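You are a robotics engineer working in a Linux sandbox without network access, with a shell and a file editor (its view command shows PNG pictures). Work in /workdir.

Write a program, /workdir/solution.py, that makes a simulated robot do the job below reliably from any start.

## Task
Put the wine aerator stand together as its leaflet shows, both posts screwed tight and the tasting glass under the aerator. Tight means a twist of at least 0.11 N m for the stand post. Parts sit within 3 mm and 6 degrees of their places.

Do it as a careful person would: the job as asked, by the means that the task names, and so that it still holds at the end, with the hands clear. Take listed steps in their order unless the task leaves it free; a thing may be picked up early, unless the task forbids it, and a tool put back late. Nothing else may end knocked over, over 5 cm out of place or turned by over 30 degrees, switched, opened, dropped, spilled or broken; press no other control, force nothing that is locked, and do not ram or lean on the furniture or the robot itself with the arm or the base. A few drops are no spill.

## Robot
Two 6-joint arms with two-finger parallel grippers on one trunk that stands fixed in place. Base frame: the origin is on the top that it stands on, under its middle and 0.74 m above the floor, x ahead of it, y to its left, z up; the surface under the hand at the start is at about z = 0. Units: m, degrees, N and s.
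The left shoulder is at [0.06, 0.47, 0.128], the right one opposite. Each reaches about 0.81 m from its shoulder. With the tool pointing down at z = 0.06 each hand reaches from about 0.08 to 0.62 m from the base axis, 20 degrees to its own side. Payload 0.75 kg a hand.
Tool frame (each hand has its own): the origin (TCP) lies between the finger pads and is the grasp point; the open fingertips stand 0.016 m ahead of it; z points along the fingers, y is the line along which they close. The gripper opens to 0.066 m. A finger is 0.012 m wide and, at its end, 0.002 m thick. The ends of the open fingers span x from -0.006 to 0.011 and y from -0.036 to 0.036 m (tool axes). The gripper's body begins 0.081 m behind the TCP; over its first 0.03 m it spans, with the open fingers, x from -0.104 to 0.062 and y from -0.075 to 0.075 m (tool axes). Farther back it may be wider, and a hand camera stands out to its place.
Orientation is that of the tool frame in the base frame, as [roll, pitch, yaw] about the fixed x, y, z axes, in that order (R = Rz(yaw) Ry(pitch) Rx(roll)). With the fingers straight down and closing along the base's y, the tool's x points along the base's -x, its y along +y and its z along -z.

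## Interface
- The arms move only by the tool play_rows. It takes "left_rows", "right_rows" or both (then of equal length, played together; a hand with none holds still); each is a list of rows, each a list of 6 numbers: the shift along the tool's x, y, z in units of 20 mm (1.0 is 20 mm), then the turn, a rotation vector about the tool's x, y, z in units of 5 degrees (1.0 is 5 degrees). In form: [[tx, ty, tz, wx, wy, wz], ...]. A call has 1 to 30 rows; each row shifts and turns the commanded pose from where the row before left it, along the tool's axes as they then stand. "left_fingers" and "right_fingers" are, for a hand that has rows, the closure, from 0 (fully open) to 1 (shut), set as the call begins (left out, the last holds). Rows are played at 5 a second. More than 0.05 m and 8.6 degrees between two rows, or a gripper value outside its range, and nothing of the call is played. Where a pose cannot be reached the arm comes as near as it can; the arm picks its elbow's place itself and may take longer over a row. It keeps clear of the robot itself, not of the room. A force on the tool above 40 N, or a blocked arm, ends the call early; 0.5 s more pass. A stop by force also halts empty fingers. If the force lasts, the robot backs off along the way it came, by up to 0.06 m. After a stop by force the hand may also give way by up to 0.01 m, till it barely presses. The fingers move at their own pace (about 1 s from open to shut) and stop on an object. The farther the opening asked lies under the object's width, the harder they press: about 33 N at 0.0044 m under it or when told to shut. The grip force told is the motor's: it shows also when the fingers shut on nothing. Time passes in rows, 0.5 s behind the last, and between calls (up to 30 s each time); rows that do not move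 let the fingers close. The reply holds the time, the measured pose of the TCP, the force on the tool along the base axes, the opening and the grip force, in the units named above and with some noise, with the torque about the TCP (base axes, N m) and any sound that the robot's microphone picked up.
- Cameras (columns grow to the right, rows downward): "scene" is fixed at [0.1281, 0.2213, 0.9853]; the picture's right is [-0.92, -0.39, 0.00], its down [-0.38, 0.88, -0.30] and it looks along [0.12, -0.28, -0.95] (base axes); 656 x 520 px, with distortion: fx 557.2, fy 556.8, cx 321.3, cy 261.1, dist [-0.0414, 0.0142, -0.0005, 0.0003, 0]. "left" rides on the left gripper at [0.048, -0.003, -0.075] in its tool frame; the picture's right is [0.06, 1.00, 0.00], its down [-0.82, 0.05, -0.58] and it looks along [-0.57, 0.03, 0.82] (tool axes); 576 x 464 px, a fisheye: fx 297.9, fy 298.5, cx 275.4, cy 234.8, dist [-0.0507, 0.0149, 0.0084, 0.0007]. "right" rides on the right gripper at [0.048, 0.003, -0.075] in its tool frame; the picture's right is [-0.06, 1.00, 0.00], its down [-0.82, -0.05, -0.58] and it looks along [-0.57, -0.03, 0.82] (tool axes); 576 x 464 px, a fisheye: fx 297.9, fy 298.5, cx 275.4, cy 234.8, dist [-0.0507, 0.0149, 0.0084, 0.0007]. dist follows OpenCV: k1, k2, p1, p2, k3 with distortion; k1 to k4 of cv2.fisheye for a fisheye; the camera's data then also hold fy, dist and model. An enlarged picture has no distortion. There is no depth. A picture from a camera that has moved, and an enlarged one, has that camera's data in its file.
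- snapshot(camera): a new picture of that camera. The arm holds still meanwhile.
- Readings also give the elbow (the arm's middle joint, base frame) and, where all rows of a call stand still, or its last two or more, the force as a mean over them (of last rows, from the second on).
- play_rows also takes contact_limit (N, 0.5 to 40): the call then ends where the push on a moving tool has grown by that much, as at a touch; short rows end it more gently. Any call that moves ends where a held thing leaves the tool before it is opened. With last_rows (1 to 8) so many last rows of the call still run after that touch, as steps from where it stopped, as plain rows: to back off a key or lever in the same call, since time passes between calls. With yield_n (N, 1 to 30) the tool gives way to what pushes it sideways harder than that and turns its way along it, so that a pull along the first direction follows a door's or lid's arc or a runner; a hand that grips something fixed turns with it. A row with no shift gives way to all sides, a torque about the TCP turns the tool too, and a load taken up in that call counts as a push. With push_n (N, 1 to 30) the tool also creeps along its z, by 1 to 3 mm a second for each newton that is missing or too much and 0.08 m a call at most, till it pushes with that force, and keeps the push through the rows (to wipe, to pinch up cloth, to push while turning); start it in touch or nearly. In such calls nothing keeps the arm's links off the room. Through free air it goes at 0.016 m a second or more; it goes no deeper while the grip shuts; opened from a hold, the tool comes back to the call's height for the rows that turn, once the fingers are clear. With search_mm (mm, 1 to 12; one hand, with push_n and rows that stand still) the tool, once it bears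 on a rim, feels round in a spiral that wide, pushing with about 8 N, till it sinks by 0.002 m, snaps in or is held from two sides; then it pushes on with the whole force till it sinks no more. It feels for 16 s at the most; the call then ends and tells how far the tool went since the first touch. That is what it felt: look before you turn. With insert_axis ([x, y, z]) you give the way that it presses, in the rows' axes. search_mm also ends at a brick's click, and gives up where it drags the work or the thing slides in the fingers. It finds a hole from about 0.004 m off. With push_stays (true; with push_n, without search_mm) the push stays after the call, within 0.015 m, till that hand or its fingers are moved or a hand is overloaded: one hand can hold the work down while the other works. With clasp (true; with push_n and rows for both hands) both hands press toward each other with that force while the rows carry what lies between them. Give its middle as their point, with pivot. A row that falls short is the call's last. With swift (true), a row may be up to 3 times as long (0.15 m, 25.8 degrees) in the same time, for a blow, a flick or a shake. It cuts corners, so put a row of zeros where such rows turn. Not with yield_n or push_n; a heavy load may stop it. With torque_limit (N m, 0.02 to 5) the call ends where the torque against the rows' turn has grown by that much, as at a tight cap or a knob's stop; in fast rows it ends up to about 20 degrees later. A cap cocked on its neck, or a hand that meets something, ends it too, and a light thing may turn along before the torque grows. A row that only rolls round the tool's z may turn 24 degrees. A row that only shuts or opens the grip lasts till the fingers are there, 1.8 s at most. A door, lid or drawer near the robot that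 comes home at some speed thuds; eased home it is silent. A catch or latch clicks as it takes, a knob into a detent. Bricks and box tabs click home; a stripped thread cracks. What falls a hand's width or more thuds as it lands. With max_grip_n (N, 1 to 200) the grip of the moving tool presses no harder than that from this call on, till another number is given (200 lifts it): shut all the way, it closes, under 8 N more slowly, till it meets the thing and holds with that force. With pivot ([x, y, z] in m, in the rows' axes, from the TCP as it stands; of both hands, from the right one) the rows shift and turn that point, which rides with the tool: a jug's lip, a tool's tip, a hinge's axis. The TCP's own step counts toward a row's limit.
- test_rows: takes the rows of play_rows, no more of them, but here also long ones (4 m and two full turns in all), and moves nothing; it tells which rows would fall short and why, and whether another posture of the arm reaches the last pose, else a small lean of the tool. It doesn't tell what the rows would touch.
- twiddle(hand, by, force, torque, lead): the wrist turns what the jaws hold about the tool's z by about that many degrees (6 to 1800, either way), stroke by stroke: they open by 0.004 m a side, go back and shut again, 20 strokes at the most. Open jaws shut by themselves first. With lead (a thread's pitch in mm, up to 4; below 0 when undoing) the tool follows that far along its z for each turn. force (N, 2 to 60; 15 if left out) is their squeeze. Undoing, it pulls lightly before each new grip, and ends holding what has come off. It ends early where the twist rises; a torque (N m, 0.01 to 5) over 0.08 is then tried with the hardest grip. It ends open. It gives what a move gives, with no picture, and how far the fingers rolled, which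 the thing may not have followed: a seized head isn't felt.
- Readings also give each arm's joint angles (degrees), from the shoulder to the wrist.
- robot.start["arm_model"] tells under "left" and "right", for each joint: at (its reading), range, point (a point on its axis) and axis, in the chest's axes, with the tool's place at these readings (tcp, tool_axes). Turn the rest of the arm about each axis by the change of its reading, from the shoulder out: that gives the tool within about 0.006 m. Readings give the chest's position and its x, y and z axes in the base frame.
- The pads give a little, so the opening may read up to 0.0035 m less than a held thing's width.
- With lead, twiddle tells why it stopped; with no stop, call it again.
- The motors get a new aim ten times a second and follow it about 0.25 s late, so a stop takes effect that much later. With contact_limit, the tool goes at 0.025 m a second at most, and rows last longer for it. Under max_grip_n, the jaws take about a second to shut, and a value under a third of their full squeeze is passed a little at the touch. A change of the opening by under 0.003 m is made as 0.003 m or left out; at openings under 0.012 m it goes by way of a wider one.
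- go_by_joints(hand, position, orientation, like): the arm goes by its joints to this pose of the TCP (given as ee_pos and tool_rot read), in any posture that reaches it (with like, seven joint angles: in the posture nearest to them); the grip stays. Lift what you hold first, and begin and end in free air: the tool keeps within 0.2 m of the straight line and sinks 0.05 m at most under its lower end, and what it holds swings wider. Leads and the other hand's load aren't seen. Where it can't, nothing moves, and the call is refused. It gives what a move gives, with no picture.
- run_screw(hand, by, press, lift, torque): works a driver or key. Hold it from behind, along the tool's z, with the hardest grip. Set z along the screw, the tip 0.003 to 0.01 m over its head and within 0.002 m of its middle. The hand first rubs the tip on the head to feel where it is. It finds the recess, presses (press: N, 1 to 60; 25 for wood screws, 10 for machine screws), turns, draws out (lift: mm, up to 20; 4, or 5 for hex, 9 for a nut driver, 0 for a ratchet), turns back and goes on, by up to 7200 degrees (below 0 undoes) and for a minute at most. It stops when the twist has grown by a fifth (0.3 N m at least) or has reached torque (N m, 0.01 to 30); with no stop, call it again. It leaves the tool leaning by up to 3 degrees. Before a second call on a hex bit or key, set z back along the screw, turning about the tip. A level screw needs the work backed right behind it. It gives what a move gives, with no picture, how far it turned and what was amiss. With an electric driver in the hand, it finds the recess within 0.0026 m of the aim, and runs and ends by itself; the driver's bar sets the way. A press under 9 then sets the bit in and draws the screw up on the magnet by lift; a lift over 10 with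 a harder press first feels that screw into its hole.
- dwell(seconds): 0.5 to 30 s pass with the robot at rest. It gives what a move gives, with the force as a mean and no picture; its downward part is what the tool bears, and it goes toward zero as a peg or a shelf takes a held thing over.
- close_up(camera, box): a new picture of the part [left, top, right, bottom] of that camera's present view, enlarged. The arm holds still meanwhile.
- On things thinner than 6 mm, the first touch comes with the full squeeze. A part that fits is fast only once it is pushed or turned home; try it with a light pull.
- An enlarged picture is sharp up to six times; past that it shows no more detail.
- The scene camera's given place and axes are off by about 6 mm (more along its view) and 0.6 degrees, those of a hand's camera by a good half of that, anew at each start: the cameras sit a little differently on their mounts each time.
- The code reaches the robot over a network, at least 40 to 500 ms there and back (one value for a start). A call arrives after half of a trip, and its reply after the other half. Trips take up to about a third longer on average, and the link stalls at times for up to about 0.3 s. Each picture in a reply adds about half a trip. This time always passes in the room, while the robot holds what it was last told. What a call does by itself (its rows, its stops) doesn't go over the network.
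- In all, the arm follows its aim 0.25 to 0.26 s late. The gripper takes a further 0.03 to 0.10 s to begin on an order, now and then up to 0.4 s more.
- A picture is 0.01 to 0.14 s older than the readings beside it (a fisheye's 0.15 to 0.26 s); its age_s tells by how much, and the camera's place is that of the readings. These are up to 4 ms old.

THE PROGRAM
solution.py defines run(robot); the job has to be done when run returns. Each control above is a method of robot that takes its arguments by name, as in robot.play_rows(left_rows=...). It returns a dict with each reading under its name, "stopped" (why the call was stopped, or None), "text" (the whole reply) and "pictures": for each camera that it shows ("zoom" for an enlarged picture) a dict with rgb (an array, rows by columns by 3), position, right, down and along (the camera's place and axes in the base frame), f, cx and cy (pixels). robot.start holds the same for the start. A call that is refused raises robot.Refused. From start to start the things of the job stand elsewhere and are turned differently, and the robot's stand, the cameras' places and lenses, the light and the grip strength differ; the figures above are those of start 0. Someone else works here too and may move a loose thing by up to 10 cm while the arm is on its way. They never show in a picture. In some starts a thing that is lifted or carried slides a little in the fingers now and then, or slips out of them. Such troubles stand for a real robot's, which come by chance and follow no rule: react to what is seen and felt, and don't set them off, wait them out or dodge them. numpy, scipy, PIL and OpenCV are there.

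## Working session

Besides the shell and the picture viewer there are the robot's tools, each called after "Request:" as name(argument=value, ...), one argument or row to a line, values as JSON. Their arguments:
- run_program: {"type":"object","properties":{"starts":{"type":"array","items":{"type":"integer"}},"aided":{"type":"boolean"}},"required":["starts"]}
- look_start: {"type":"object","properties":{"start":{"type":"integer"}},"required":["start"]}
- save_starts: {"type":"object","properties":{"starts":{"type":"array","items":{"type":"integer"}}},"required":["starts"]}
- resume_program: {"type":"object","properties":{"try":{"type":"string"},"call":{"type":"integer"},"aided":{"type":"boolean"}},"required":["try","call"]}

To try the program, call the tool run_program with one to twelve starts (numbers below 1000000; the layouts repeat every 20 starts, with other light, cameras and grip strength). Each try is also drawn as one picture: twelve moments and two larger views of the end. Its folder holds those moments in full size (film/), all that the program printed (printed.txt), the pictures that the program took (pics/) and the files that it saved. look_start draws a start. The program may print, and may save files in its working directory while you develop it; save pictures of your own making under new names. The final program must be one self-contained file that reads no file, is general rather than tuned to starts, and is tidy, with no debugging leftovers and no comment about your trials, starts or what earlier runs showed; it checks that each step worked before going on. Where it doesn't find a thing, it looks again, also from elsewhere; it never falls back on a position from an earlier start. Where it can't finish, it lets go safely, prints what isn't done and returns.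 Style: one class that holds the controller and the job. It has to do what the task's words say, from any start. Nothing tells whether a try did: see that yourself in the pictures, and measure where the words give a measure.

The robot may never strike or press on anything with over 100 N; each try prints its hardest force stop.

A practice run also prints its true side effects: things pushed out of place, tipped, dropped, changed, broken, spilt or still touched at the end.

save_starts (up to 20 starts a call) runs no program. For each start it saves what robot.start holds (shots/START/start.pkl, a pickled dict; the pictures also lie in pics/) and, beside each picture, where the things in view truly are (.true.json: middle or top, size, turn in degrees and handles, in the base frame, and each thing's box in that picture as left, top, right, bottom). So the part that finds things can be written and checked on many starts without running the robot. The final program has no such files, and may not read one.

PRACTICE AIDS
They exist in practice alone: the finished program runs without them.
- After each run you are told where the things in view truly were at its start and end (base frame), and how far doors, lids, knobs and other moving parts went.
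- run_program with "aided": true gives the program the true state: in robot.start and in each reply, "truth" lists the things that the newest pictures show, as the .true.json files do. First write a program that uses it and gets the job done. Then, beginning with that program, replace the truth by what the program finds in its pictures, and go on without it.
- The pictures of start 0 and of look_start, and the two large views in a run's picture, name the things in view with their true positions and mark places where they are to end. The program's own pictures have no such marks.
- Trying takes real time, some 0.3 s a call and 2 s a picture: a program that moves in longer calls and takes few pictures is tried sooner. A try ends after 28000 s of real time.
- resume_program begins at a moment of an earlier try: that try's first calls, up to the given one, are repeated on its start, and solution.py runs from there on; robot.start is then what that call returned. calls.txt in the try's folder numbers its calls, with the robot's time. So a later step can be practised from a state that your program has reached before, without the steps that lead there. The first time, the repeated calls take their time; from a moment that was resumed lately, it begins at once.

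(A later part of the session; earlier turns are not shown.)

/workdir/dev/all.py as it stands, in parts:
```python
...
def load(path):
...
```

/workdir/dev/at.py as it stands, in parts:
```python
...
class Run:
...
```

Request:
run_program(
  starts=[102,35,36,9],
  aided=true,
)

```text
start 102: the program ran to its end; ended at 809 s after 412 calls; force stops 0; side effects: none; picture: runs/027_start102/film.png
truly, at the start (base frame, m): steel drip dish middle [0.131, 0.077, 0.018], turned -25.0 degrees; stemless tasting glass middle [0.136, 0.23, 0.046], turned 103.0 degrees; oak bridge middle [0.379, -0.23, 0.026], turned -90.0 degrees; wine aerator middle [0.167, -0.272, 0.053], turned -145.0 degrees; sediment strainer middle [0.169, -0.021, 0.023], turned -168.0 degrees; stand post middle [0.364, 0.17, 0.084], turned -90.0 degrees; stand post middle [0.364, 0.255, 0.084], turned -90.0 degrees; slate stand base middle [0.274, 0.0, 0.024], turned -90.0 degrees; aerator stand work board middle [0.294, 0.0, 0.031], turned -90.0 degrees; aerator stand leaflet middle [0.577, -0.001, 0.133], turned -89.0 degrees
truly, at the end (base frame, m): steel drip dish middle [0.131, 0.077, 0.018], turned -25.0 degrees; stemless tasting glass middle [0.136, 0.23, 0.046], turned 103.0 degrees; oak bridge middle [0.379, -0.23, 0.026], turned -90.0 degrees; wine aerator middle [0.167, -0.272, 0.053], turned -145.0 degrees; sediment strainer middle [0.169, -0.021, 0.023], turned -168.0 degrees; stand post middle [0.272, 0.057, 0.1], turned -112.0 degrees; stand post middle [0.269, -0.067, 0.1], turned -110.0 degrees; sealed tea tin middle [0.104, 0.645, 0.011], turned -90.0 degrees
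first post yaw -32 | on: STOP after 4deg t=-0.11 yaw -32 | off: no stop after -22deg t=-0.15 yaw -18
second post yaw -35 | on: STOP after 11deg t=-0.12 yaw -35 | off: no stop after -22deg t=-0.21 yaw -21
Not done: dish, glass, bridge, aerator, strainer (seen out of place at the last look).

start 35: the program ran to its end; ended at 713 s after 361 calls; force stops 0; side effects: none; picture: runs/027_start35/film.png
truly, at the start (base frame, m): steel drip dish middle [0.214, 0.009, 0.018], turned 103.0 degrees; stemless tasting glass middle [0.209, 0.341, 0.046], turned -168.0 degrees; oak bridge middle [0.429, -0.18, 0.026], turned -90.0 degrees; wine aerator middle [0.247, -0.212, 0.053], turned 0.0 degrees; sediment strainer middle [0.28, -0.286, 0.023], turned 97.0 degrees; stand post middle [0.414, 0.22, 0.084], turned -90.0 degrees; stand post middle [0.414, 0.305, 0.084], turned -90.0 degrees; slate stand base middle [0.324, 0.05, 0.024], turned -90.0 degrees; aerator stand work board middle [0.344, 0.05, 0.031], turned -90.0 degrees; aerator stand leaflet middle [0.631, -0.014, 0.133], turned -90.0 degrees
truly, at the end (base frame, m): steel drip dish middle [0.214, 0.009, 0.018], turned 103.0 degrees; stemless tasting glass middle [0.209, 0.341, 0.046], turned -168.0 degrees; oak bridge middle [0.429, -0.18, 0.026], turned -90.0 degrees; wine aerator middle [0.247, -0.212, 0.053], turned 0.0 degrees; sediment strainer middle [0.28, -0.286, 0.023], turned 97.0 degrees; stand post middle [0.323, -0.011, 0.1], turned -109.0 degrees; stand post middle [0.324, 0.113, 0.1], turned -101.0 degrees; sealed tea tin middle [0.154, 0.695, 0.011], turned -90.0 degrees; chocolate carton middle [0.034, 0.695, 0.01], turned -90.0 degrees
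first post yaw -20 | on: STOP after 1deg t=-0.16 yaw -20 | off: STOP after -1deg t=0.23 yaw -19
second post yaw -27 | on: STOP after 10deg t=-0.07 yaw -27 | off: no stop after -22deg t=-0.12 yaw -11
Not done: dish, glass, bridge, aerator, strainer (seen out of place at the last look).

start 36: the program ran to its end; ended at 732 s after 371 calls; force stops 0; side effects: none; picture: runs/027_start36/film.png
truly, at the start (base frame, m): steel drip dish middle [0.184, 0.183, 0.018], turned 177.0 degrees; stemless tasting glass middle [0.087, 0.035, 0.027], turned 89.0 degrees; oak bridge middle [0.379, -0.23, 0.026], turned -90.0 degrees; wine aerator middle [0.142, -0.117, 0.053], turned -38.0 degrees; sediment strainer middle [0.187, -0.259, 0.023], turned -90.0 degrees; stand post middle [0.364, 0.17, 0.084], turned -90.0 degrees; stand post middle [0.364, 0.255, 0.084], turned -90.0 degrees; slate stand base middle [0.274, 0.0, 0.024], turned -90.0 degrees; aerator stand work board middle [0.294, 0.0, 0.031], turned -90.0 degrees; aerator stand leaflet middle [0.582, -0.016, 0.133], turned -92.0 degrees
truly, at the end (base frame, m): steel drip dish middle [0.184, 0.183, 0.018], turned 177.0 degrees; stemless tasting glass middle [0.087, 0.035, 0.027], turned 89.0 degrees; oak bridge middle [0.379, -0.23, 0.026], turned -90.0 degrees; wine aerator middle [0.142, -0.117, 0.053], turned -38.0 degrees; sediment strainer middle [0.187, -0.259, 0.023], turned -90.0 degrees; stand post middle [0.271, 0.064, 0.1], turned -89.0 degrees; stand post middle [0.274, -0.06, 0.1], turned -144.0 degrees
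first post yaw -56 | on: STOP after 1deg t=-0.11 yaw -56 | off: STOP after -7deg t=0.09 yaw -56
second post yaw -15 | on: STOP after 10deg t=-0.21 yaw -15 | off: no stop after -22deg t=-0.16 yaw 0
Not done: dish, glass, bridge, aerator, strainer (seen out of place at the last look).

start 9: the program ran to its end; ended at 773 s after 424 calls; force stops 0; side effects: none; picture: runs/027_start9/film.png
truly, at the start (base frame, m): steel drip dish middle [0.125, -0.046, 0.017], turned -47.0 degrees; stemless tasting glass middle [0.135, 0.233, 0.046], turned -79.0 degrees; oak bridge middle [0.379, -0.23, 0.026], turned -90.0 degrees; wine aerator middle [0.234, -0.17, 0.055], turned -90.0 degrees; sediment strainer middle [0.198, -0.266, 0.023], turned -29.0 degrees; stand post middle [0.364, 0.17, 0.084], turned -90.0 degrees; stand post middle [0.364, 0.255, 0.084], turned -90.0 degrees; slate stand base middle [0.274, 0.0, 0.024], turned -90.0 degrees; aerator stand work board middle [0.294, 0.0, 0.031], turned -90.0 degrees; aerator stand leaflet middle [0.583, -0.029, 0.133], turned -92.0 degrees
truly, at the end (base frame, m): steel drip dish middle [0.123, -0.046, 0.016], turned -47.0 degrees; stemless tasting glass middle [0.135, 0.233, 0.046], turned -79.0 degrees; oak bridge middle [0.379, -0.23, 0.026], turned -90.0 degrees; wine aerator middle [0.234, -0.17, 0.055], turned -90.0 degrees; sediment strainer middle [0.198, -0.266, 0.023], turned -29.0 degrees; stand post middle [0.275, 0.058, 0.1], turned -108.0 degrees; stand post middle [0.267, -0.066, 0.1], turned -165.0 degrees; sealed tea tin middle [0.104, 0.645, 0.011], turned -90.0 degrees; chocolate carton middle [-0.016, 0.645, 0.01], turned -90.0 degrees
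first post yaw -84 | on: STOP after 13deg t=-0.03 yaw -84 | off: no stop after -22deg t=-0.14 yaw -71
second post yaw -15 | on: STOP after 1deg t=-0.31 yaw -15 | off: STOP after -1deg t=0.20 yaw -15
Not done: dish, glass, bridge, aerator, strainer (seen out of place at the last look).
```

```bash
cd /workdir/dev; export OMP_NUM_THREADS=1; grep -A12 GAUGE ../runs/027_start102/debug.txt | cut -c1-330 | head -14; python3 - <<'E'
from at import *
R=Run('027_start102')
print([(i,e[0][:4],[t['yaw'] for t in e[2].get('truth',[]) if 'post' in t['name']]) for i,e in enumerate(R.raw) if 150<i<175])
for i,e in enumerate(R.raw):
    if 'torque_limit' in e[1]: print(i,e[2]['stopped'])
E
```

```text
[231] GAUGE time: 438.8
left_ee_pos: [0.2701, 0.4307, 0.2893]
left_tool_rot: [-173.2, 0.6, -177.1]
left_ft_force: [0.3, 0.2, -0.5]
left_ft_torque: [0.02, 0.01, 0.03]
left_finger_gap: 0.04
left_finger_force: 0.0
left_joint angles: [4.3, -27.4, 0.0, 104.7, 6.9, 101.2, 8.6]
left_elbow: [-0.0248, 0.476, 0.4221]
right_ee_pos: [0.2716, -0.0695, 0.1378]
right_tool_rot: [-178.2, 0.1, -139.9]
right_ft_force: [1.8, 2.1
[242] GAUGE time: 464.8
left_ee_pos: [0.2701, 0.4307, 0.2893]
[(151, 'play', [-90.0, -51.0]), (152, 'play', [-90.0, -51.0]), (153, 'play', [-90.0, -51.0]), (154, 'snap', [-90.0, -51.0]), (155, 'play', [-90.0, -51.0]), (156, 'play', [-90.0, -51.0]), (157, 'play', [-90.0, -51.0]), (158, 'play', [-90.0, -51.0]), (159, 'play', [-90.0, -51.0]), (160, 'play', [-90.0, -51.0]), (161, 'play', [-90.0, -81.0]), (162, 'play', [-90.0, -110.0]), (163, 'play', [-90.0, -140.0]), (164, 'play', [-90.0, -170.0]), (165, 'play', [-90.0, 160.0]), (166, 'play', [-90.0, 129.0]), (167, 'play', [-90.0, 99.0]), (168, 'play', [-90.0, 70.0]), (169, 'play', [-90.0, 40.0]), (170, 'play', [-90.0, 19.0]), (171, 'play',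 [-90.0, 19.0]), (172, 'play', [-90.0, 19.0]), (173, 'play', [-90.0, 19.0]), (174, 'play', [-90.0, 19.0])]
230 stopped in row 7 (right hand): the torque grew by the amount asked; the commanded pose is now the measured one
241 None
394 stopped in row 16 (left hand): the torque grew by the amount asked; the commanded pose is now the measured one
405 None
```

```bash
cd /workdir/dev; export OMP_NUM_THREADS=1; cat > t30.py <<'E'
"""torque against the true angle of the post, over the last twists"""
import pickle,sys,numpy as np
for run in sys.argv[1:]:
    L=[]
    with open(f'/workdir/runs/{run}/log.pkl','rb') as f:
        while True:
            try: e=pickle.load(f);e[2]['pictures']=None;L.append(e)
            except EOFError: break
    seq=[];cur=[];lastb=None
    for i,(n,k,r,_) in enumerate(L):
        T=r.get('truth',[]);b=[t for t in T if 'base' in t['name']];lastb=b[0] if b else lastb
        side=next((s for s in('left','right') if s+'_rows' in k),None)
        if not side: continue
        rows=np.array(k[side+'_rows'])
        if rows[0,5]!=0 and not rows[:,[0,1,3,4]].any() and r[side+'_finger_gap']<.026:
            q=[t for t in T if 'post' in t['name']]
            if q:
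                q=min(q,key=lambda t:np.linalg.norm(np.array(t['centre'][:2])-r[side+'_ee_pos'][:2]))
                cur.append((i,rows[:,5].sum()*5,q['yaw'],lastb['yaw'],r[side+'_ft_torque'][2],r[side+'_joint angles'][-1],r[side+'_finger_force']))
        elif cur: seq.append(cur);cur=[]
    for s in seq:
        if max(abs(x[4]) for x in s)>.24:
            print(run[4:],s[0][0],f'grip {s[-1][6]:.0f}N free {np.median([x[4] for x in s[:5]]):.2f} |',' '.join(f"{b[1]:.0f}:{-((b[2]-b[3]-a[2]+a[3]+180)%360-180):.0f}/{a[3]-b[3]:.0f}={b[4]*100:.0f}" for a,b in list(zip(s,s[1:]))[-int(__import__('os').environ.get('N',5)):]))
E
python3 t30.py $(ls ../runs | grep -E "^023")
```

```text
start20 177 grip 20N free 0.13 | 30:29/0=10 30:30/0=19 10:6/0=20 10:7/0=32 10:8/0=39
start20 338 grip 20N free 0.09 | 30:30/0=9 30:30/0=11 30:29/0=29 10:4/0=23 10:-0/0=19
start21 169 grip 33N free 0.12 | 30:30/0=12 30:29/0=14 30:30/0=20 30:17/1=39 10:1/0=28
start21 303 grip 32N free 0.12 | 30:30/0=12 30:30/0=11 30:30/0=30 10:-0/0=30 10:-0/0=36
start23 191 grip 33N free 0.14 | 30:30/0=14 30:30/0=9 30:30/0=23 10:10/0=31 10:7/0=39
start23 332 grip 33N free 0.10 | 30:30/0=12 30:30/0=11 30:30/0=13 30:20/0=33 10:-0/0=32
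start24 156 grip 30N free 0.13 | 30:30/0=13 30:30/0=12 30:30/0=18 30:19/0=27 10:-0/0=37
start24 284 grip 30N free 0.10 | 30:30/0=9 30:30/0=23 10:-0/0=26 10:-0/0=26 10:-0/0=28
start28 164 grip 33N free 0.10 | 30:30/0=10 30:31/0=11 30:29/0=27 10:2/0=29 10:-0/0=31
start28 290 grip 33N free 0.11 | 30:30/0=13 30:30/0=8 30:30/0=16 30:18/0=31 10:-0/0=28
start29 157 grip 25N free 0.15 | 30:30/0=14 30:31/0=17 30:29/0=29 10:3/0=30 10:-0/0=25
start29 280 grip 25N free 0.09 | 30:30/0=5 30:30/0=11 30:29/0=22 10:10/0=31 10:5/0=26
start31 160 grip 32N free 0.10 | 30:31/0=10 30:30/0=13 30:30/0=11 30:29/0=31 10:1/0=34
start31 288 grip 33N free 0.09 | 30:29/0=9 30:31/0=6 30:29/0=13 30:29/0=45 10:-0/0=26
start32 167 grip 31N free 0.14 | 30:31/0=9 30:30/0=11 30:29/0=14 30:28/0=34 10:-0/0=28
start32 296 grip 31N free 0.11 | 30:30/0=8 30:30/0=10 30:30/0=25 10:10/0=31 10:3/0=31
start33 150 grip 24N free 0.14 | 30:30/0=12 30:30/0=15 30:30/0=24 10:10/0=33 10:5/0=32
start33 277 grip 25N free 0.10 | 30:30/0=10 30:30/0=8 30:30/0=13 30:26/0=28 10:5/0=33
start35 156 grip 33N free 0.09 | 30:30/0=9 30:30/0=10 30:29/0=25 10:5/1=36 10:-0/0=22
start35 286 grip 33N free 0.10 | 30:30/0=10 30:30/0=10 30:30/0=11 30:29/0=31 10:3/0=45
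start36 168 grip 20N free 0.10 | 30:30/0=10 30:30/0=11 30:30/0=8 30:28/1=31 10:3/1=29
start36 304 grip 20N free 0.13 | 30:30/0=9 30:30/0=11 30:29/0=16 30:18/0=35 10:-0/0=24
start39 152 grip 33N free 0.13 | 30:30/0=13 30:30/0=14 30:29/0=33 10:1/0=22 10:-0/0=37
start39 298 grip 34N free 0.09 | 30:30/0=9 30:30/0=8 30:30/0=13 30:30/0=28 10:1/0=31
```

```bash
cd /workdir/dev; export OMP_NUM_THREADS=1; N=6 python3 t30.py $(ls ../runs | grep -E "^02[2457]") > /tmp/a0; awk '{print $4}' /tmp/a0 | sort | uniq -c | tr '\n' ' '; echo; grep -E "grip (1.|2[0-6])N" /tmp/a0 | cut -c1-140
```

```text
      3 20N       2 22N       2 23N       8 24N       5 26N       7 27N       6 28N       2 29N       2 31N       3 32N      26 33N       2 34N 
start13 149 grip 26N free 0.12 | 30:30/0=12 30:30/0=11 30:30/0=12 30:29/0=28 10:1/0=25 10:-0/0=34
start13 275 grip 26N free 0.12 | 30:30/0=12 30:31/0=8 30:29/0=12 30:30/0=31 10:2/0=31 10:-0/0=23
start14 182 grip 26N free 0.13 | 30:30/0=14 30:30/0=11 30:29/1=20 10:7/0=24 10:-0/0=25 10:6/0=33
start14 332 grip 26N free 0.09 | 30:29/0=8 30:31/0=9 30:30/0=8 30:30/0=14 30:29/0=32 10:-0/0=25
start2 159 grip 22N free 0.13 | 30:30/0=11 30:30/0=11 30:30/0=14 30:29/0=28 10:3/0=29 10:-0/0=25
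start2 309 grip 22N free 0.13 | 30:30/0=21 30:22/0=21 30:5/0=26 10:-0/0=28 10:-0/0=19 30:-0/-2=22
start2 329 grip 23N free 0.28 | 10:-0/0=28 10:-1/1=33
start9 210 grip 24N free 0.15 | 30:30/0=13 30:30/0=13 30:30/0=13 30:30/0=16 30:24/0=37 10:-0/0=26
start9 337 grip 24N free 0.09 | 30:30/0=9 30:30/0=11 30:30/0=10 30:30/0=27 10:8/0=25 10:1/0=25
start64 169 grip 26N free 0.13 | 30:31/0=9 30:30/0=15 30:30/0=15 30:25/0=31 10:-0/0=27 10:-0/0=39
start102 199 grip 24N free 0.11 | 30:30/0=13 30:30/0=10 30:30/0=9 30:29/1=14 30:30/0=32 10:4/0=35
start102 241 grip 24N free -0.25 | 
start102 357 grip 24N free 0.15 | 30:30/0=15 30:30/0=11 30:30/0=24 10:9/0=26 10:5/0=31 10:-0/0=34
start102 405 grip 24N free -0.32 | 
start36 156 grip 20N free 0.09 | 30:30/0=9 30:30/0=11 30:30/0=22 10:3/0=21 10:7/0=31 10:5/0=28
start36 321 grip 20N free 0.13 | 30:30/0=13 30:29/0=10 30:30/0=18 30:20/0=27 10:8/0=31 10:1/0=28
start36 364 grip 20N free -0.25 | 
start9 217 grip 24N free 0.13 | 30:31/0=11 30:29/0=11 30:30/0=16 30:24/1=34 10:-0/0=31 10:-0/0=39
start9 263 grip 23N free -0.25 | 
start9 375 grip 24N free 0.09 | 30:30/0=9 30:30/0=8 30:30/0=8 30:29/0=23 10:1/0=21 10:-0/0=36
```

```bash
cd /workdir; python3 - <<'E'
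import itertools
for r in (102,103,108,111):
    L=[l.split() for l in open(f'/workdir/runs/026_start{r}/calls.txt')]
    s=''.join('S' if l[3]=='snapshot' else '.' for l in L)
    print(r,' '.join(f"{len(list(g))}" if k=='.' else '|' for k,g in itertools.groupby(s[38:])).replace(' | ',' '))
E
ls runs/026_start102/pics | head -5
```

```text
102 3 6 2 2 22 4 5 8 20 16 17 18 8 7 8 7 2 2 2 2 2 3 2 2 2 2 2 4 7 4 2 11 4 4 8 18 19 20 16 7 7 4 2 14 4 5 7 7 2 2 2 2 2 3 2 2 2 2 2 5 11 4 9 4 6 3 2 8 3 12 4 2 3 4 7 3 2 14 4 3 6 3 2 17 4 5 6 2 2 2 2 2 3 2 2 2 2 2 5 8 4 2 12 4 2 3 3 3
103 3 8 3 2 18 4 5 8 18 21 18 15 7 11 2 2 14 4 3 8 18 20 19 16 6 7 4 2 20 3 10 4 3 4 13 5 9 4 2 9 4 4 6 3 2 20 4 2 3 5 8 3 2 19 4 4 9 3 2 20 4 4 8 3 2 12 4 3 3 3 3
108 3 7 3 2 22 4 5 8 19 22 18 15 7 9 2 2 21 4 3 8 20 19 21 14 7 12 3 2 13 3 3 2 8 3 11 5 5 3 2 17 4 4 11 3 2 12 4 2 3 5 7 3 2 19 4 5 12 3 2 21 4 4 8 3 2 11 4 3 2 3 3
111 3 9 3 2 11 4 5 8 18 19 17 16 7 7 2 2 11 3 15 4 3 8 18 22 22 16 6 8 3 2 9 4 2 8 3 12 5 7 4 2 17 4 4 12 3 2 12 4 2 3 5 7 3 2 14 4 3 8 3 2 21 4 4 10 3 2 12 4 3 2 3 3
000_left.json
000_left.png
000_right.json
000_right.png
000_scene.json
```

View /workdir/runs/026_start102/film.png

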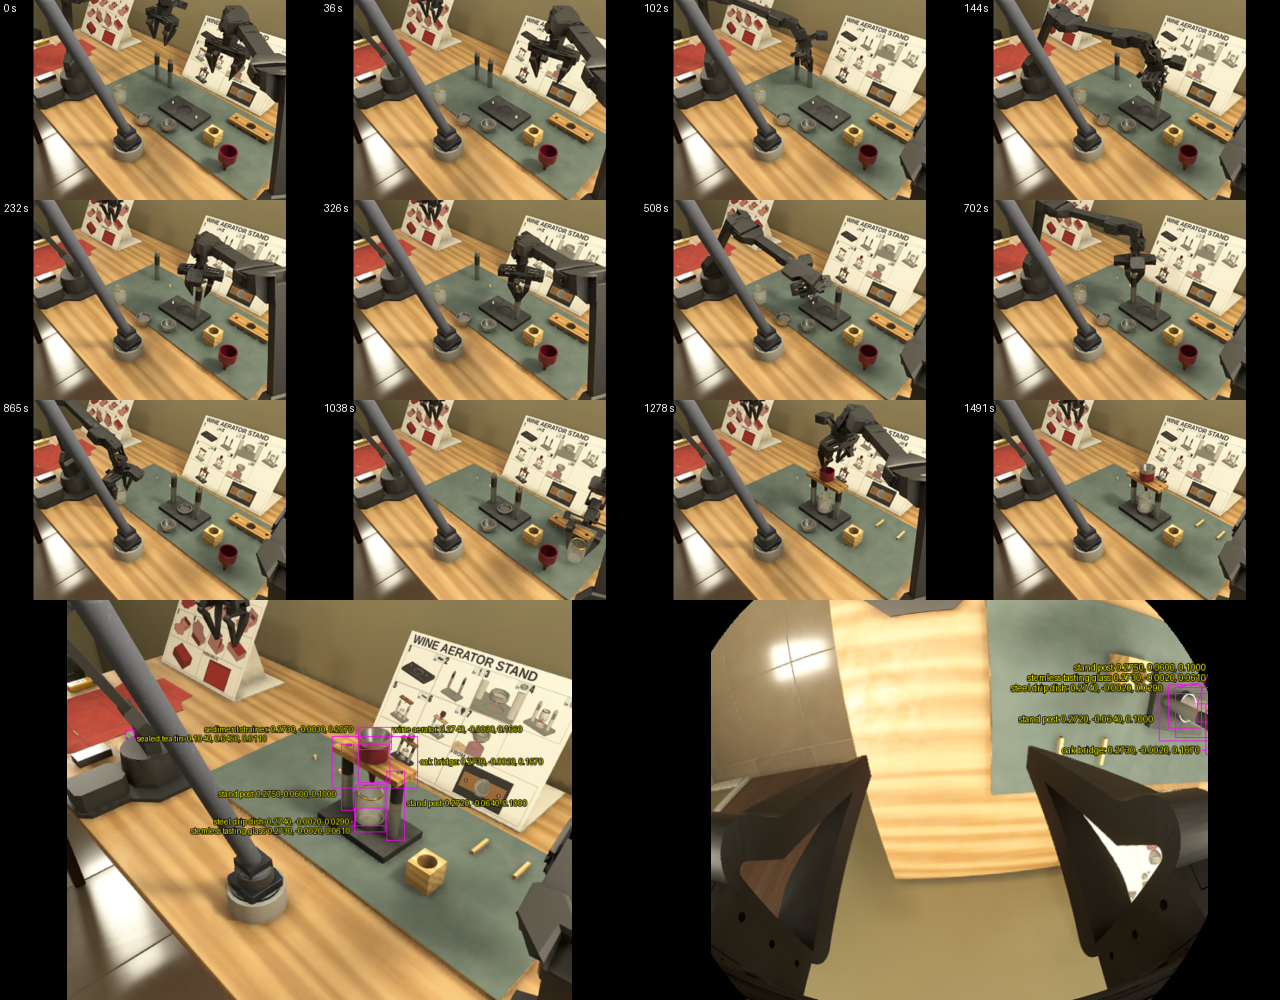

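```bash
cd /workdir; python3 - <<'E'
import json,glob,numpy as np
for r in (102,103,109):
    L=[l.split() for l in open(f'/workdir/runs/026_start{r}/calls.txt')]
    sn=[i for i,l in enumerate(L) if l[3]=='snapshot']
    js=sorted(glob.glob(f'/workdir/runs/026_start{r}/pics/*.json'))[3:]
    print(r)
    prev=None
    for i,j in list(zip(sn,js))[12:26]:
        d=json.load(open(j));rt=d['right']
        dt=np.diff([float(l[1]) for l in L[prev:i+1]]).round(1) if prev and i-prev>14 and 'right' in j else ''
        print('  ',i+1,j[-14:-5],np.round(d['position'],3),round(np.degrees(np.arctan2(rt[1],rt[0]))),*dt);prev=i
E
```

```text
102
   42 /054_left [0.286 0.228 0.237] 58
   49 /064_left [0.303 0.215 0.204] 58
   52 /068_left [ 0.239 -0.002  0.226] 33
   55 /071_left [ 0.238 -0.003  0.219] 33
   78 /098_left [ 0.237 -0.002  0.199] 33
   83 /104_left [0.227 0.016 0.263] 33
   89 112_right [ 0.328 -0.065  0.276] -95
   98 123_right [ 0.319 -0.042  0.212] -66
   119 147_right [ 0.321 -0.042  0.213] -66 1.6 1.3 1.2 1.3 2.0 1.7 1.6 1.7 1.6 1.7 1.6 1.6 1.6 1.7 1.5 2.7 6.9 6.9 1.5 1.1 0.3
   136 166_right [ 0.321 -0.041  0.213] -67 2.2 1.6 1.7 1.7 1.6 1.7 1.6 1.6 1.8 1.6 1.5 1.6 6.9 6.8 1.5 1.0 0.3
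   154 187_right [ 0.32  -0.043  0.218] -67 1.7 1.9 1.6 1.7 1.6 1.7 1.6 1.8 1.7 1.7 1.6 1.5 2.6 6.9 6.8 1.5 1.1 0.3
   173 208_right [ 0.318 -0.044  0.214] -66 1.6 1.3 1.9 1.6 1.8 1.7 1.7 1.6 1.7 1.6 1.8 1.9 1.4 1.8 6.9 6.9 1.4 1.1 0.3
   182 217_right [ 0.317 -0.045  0.21 ] -66
   190 /227_left [0.321 0.279 0.257] 63
103
   42 /052_left [0.337 0.307 0.233] 61
   51 /064_left [0.356 0.295 0.203] 61
   55 /069_left [0.304 0.004 0.219] 25
   58 /072_left [0.303 0.004 0.204] 24
   77 /094_left [0.304 0.008 0.193] 25
   82 /100_left [0.295 0.027 0.261] 25
   88 108_right [ 0.375 -0.064  0.276] -100
   97 118_right [ 0.365 -0.043  0.213] -70
   116 140_right [ 0.37  -0.041  0.216] -71 1.5 1.1 1.7 1.5 1.5 1.6 1.5 1.5 1.5 1.6 1.5 1.6 1.3 1.5 6.7 6.7 1.3 1.0 0.2
   138 165_right [ 0.367 -0.039  0.214] -70 1.4 1.1 1.2 1.1 1.2 1.7 1.5 1.5 1.5 1.5 1.7 1.7 1.5 1.5 1.6 1.4 1.5 6.7 6.7 1.3 0.9 0.3
   157 187_right [ 0.368 -0.042  0.216] -71 1.4 1.1 1.7 1.5 1.6 1.5 1.6 1.6 1.5 1.6 1.5 1.5 1.3 1.5 6.7 6.8 1.3 0.9 0.2
   173 204_right [ 0.368 -0.04   0.214] -71 1.7 1.7 1.5 1.5 1.5 1.6 1.5 1.6 1.5 1.2 1.3 1.5 6.7 4.7 0.9 0.2
   181 /214_left [0.385 0.203 0.258] 56
   193 /227_left [0.382 0.201 0.229] 56
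109
   41 /051_left [0.259 0.201 0.309] 65
   44 /055_left [0.27  0.078 0.277] -11
   47 /058_left [0.188 0.192 0.308] 9
   50 /062_left [0.366 0.25  0.315] -71
   53 /066_left [0.158 0.418 0.324] 12
   56 /069_left [0.184 0.273 0.327] 93
   60 074_right [ 0.232 -0.127  0.311] 82
   63 078_right [ 0.185 -0.102  0.277] 161
   66 081_right [ 0.2   -0.227  0.315] 169
   69 085_right [ 0.379 -0.229  0.31 ] -134
   72 088_right [ 0.159 -0.367  0.324] 149
   75 092_right [ 0.215 -0.298  0.327] 59
   80 /098_left [0.286 0.307 0.234] 57
   88 /107_left [0.303 0.293 0.202] 57
```

```bash
cd /workdir; cat > solution.py <<'E'
def run(robot):
    r = robot.start
    print(r["time"], r["right_ft_torque"], r["right_joint angles"], r["right_finger_gap"])
    print([(t["centre"], t["yaw"]) for t in robot.snapshot(camera="scene")["truth"] if "post" in t["name"] or "base" in t["name"]])
E
```

```text
(no output)
```

Request:
resume_program(
  try="026_start102",
  call=96,
  aided=true,
)

```text
start 102: the program ran to its end; ended at 191 s after 1 calls; force stops 0; side effects: none; picture: runs/028_start102/film.png
truly, at the start (base frame, m): steel drip dish middle [0.131, 0.077, 0.018], turned -25.0 degrees; stemless tasting glass middle [0.136, 0.23, 0.046], turned 103.0 degrees; oak bridge middle [0.379, -0.23, 0.026], turned -90.0 degrees; wine aerator middle [0.167, -0.272, 0.053], turned -145.0 degrees; sediment strainer middle [0.169, -0.021, 0.023], turned -168.0 degrees; stand post middle [0.364, 0.17, 0.084], turned -90.0 degrees; stand post middle [0.364, 0.255, 0.084], turned -90.0 degrees; slate stand base middle [0.274, 0.0, 0.024], turned -90.0 degrees; aerator stand work board middle [0.294, 0.0, 0.031], turned -90.0 degrees; aerator stand leaflet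 middle [0.577, -0.001, 0.133], turned -89.0 degrees
truly, at the end (base frame, m): steel drip dish middle [0.131, 0.077, 0.018], turned -25.0 degrees; stemless tasting glass middle [0.136, 0.23, 0.046], turned 103.0 degrees; oak bridge middle [0.379, -0.23, 0.026], turned -90.0 degrees; wine aerator middle [0.167, -0.272, 0.053], turned -145.0 degrees; sediment strainer middle [0.169, -0.021, 0.023], turned -168.0 degrees; stand post middle [0.274, -0.062, 0.103], turned -116.0 degrees; stand post middle [0.364, 0.255, 0.084], turned -90.0 degrees; slate stand base middle [0.274, 0.0, 0.024], turned -90.0 degrees; aerator stand work board middle [0.294, 0.0, 0.031], turned -90.0 degrees; aerator stand leaflet middle [0.577, -0.001, 0.133], turned -89.0 degrees; sealed tea tin middle [0.104, 0.645, 0.011], turned -90.0 degrees
190.6 [0.03, -0.02, -0.07] [62.8, 22.1, 0.0, 77.0, -1.5, 82.1, -144.5] 0.04
[([0.274, -0.062, 0.103], -116.0), ([0.364, 0.255, 0.084], -90.0), ([0.274, 0.0, 0.024], -90.0)]
```

Request:
resume_program(
  try="026_start102",
  call=167,
  aided=true,
)

```text
start 102: the program ran to its end; ended at 332 s after 1 calls; force stops 0; side effects: aerator post is still touched; picture: runs/029_start102/film.png
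truly, at the start (base frame, m): steel drip dish middle [0.131, 0.077, 0.018], turned -25.0 degrees; stemless tasting glass middle [0.136, 0.23, 0.046], turned 103.0 degrees; oak bridge middle [0.379, -0.23, 0.026], turned -90.0 degrees; wine aerator middle [0.167, -0.272, 0.053], turned -145.0 degrees; sediment strainer middle [0.169, -0.021, 0.023], turned -168.0 degrees; stand post middle [0.364, 0.17, 0.084], turned -90.0 degrees; stand post middle [0.364, 0.255, 0.084], turned -90.0 degrees; slate stand base middle [0.274, 0.0, 0.024], turned -90.0 degrees; aerator stand work board middle [0.294, 0.0, 0.031], turned -90.0 degrees; aerator stand leaflet middle [0.577, -0.001, 0.133], turned -89.0 degrees
truly, at the end (base frame, m): steel drip dish middle [0.131, 0.077, 0.018], turned -25.0 degrees; stemless tasting glass middle [0.136, 0.23, 0.046], turned 103.0 degrees; oak bridge middle [0.379, -0.23, 0.026], turned -90.0 degrees; wine aerator middle [0.167, -0.272, 0.053], turned -145.0 degrees; sediment strainer middle [0.169, -0.021, 0.023], turned -168.0 degrees; stand post middle [0.272, -0.064, 0.1], turned 161.0 degrees; stand post middle [0.364, 0.255, 0.084], turned -90.0 degrees; slate stand base middle [0.273, -0.002, 0.024], turned -91.0 degrees; aerator stand work board middle [0.294, 0.0, 0.031], turned -90.0 degrees; aerator stand leaflet middle [0.577, -0.001, 0.133], turned -89.0 degrees; sealed tea tin middle [0.104, 0.645, 0.011], turned -90.0 degrees; chocolate carton middle [-0.016, 0.645, 0.01], turned -90.0 degrees
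331.1 [-0.04, -0.03, 0.15] [62.8, 21.5, 0.0, 77.9, -1.5, 81.6, 144.8] 0.0211
[([0.272, -0.064, 0.1], 161.0), ([0.364, 0.255, 0.084], -90.0), ([0.273, -0.002, 0.024], -91.0)]
```

```bash
cd /workdir; ls; ls src dev; wc -l src/*
```

```text
cache
dev
m.py
mont.py
pics
runs
shots
solution.py
src
start0
tab.py
v
dev:
_cat.py
all.py
at.py
base.py
build.py
cache.py
cal.py
dims.pkl
dims.py
dims2.py
dims3.py
dims4.py
drag.py
drops.py
e1.py
e2.py
e3.py
e4.py
e5.py
e6.py
e7.py
e8.py
ed.py
events.py
fine.py
fing.py
gauge.py
kin.py
lagdata.py
lib.py
loc.pkl
logged.py
main.py
mock.py
mock2.py
screws.py
show.py
t1.py
t10.py
t11.py
t12.py
t13.py
t14.py
t15.py
t16.py
t17.py
t18.py
t19.py
t2.py
t20.py
t21.py
t22.py
t23.py
t24.py
t25.py
t26.py
t27.py
t28.py
t29.py
t3.py
t30.py
t4.py
t5.py
t6.py
t7.py
t8.py
t9.py
tries.py
vis.py

src:
00_head.py
10_geometry.py
20_shapes.py
30_edges.py
40_arms.py
50_finding.py
55_grasps.py
60_controller.py
70_run.py
   83 src/00_head.py
  120 src/10_geometry.py
  164 src/20_shapes.py
  100 src/30_edges.py
  272 src/40_arms.py
  170 src/50_finding.py
  159 src/55_grasps.py
  734 src/60_controller.py
    4 src/70_run.py
 1806 total
```

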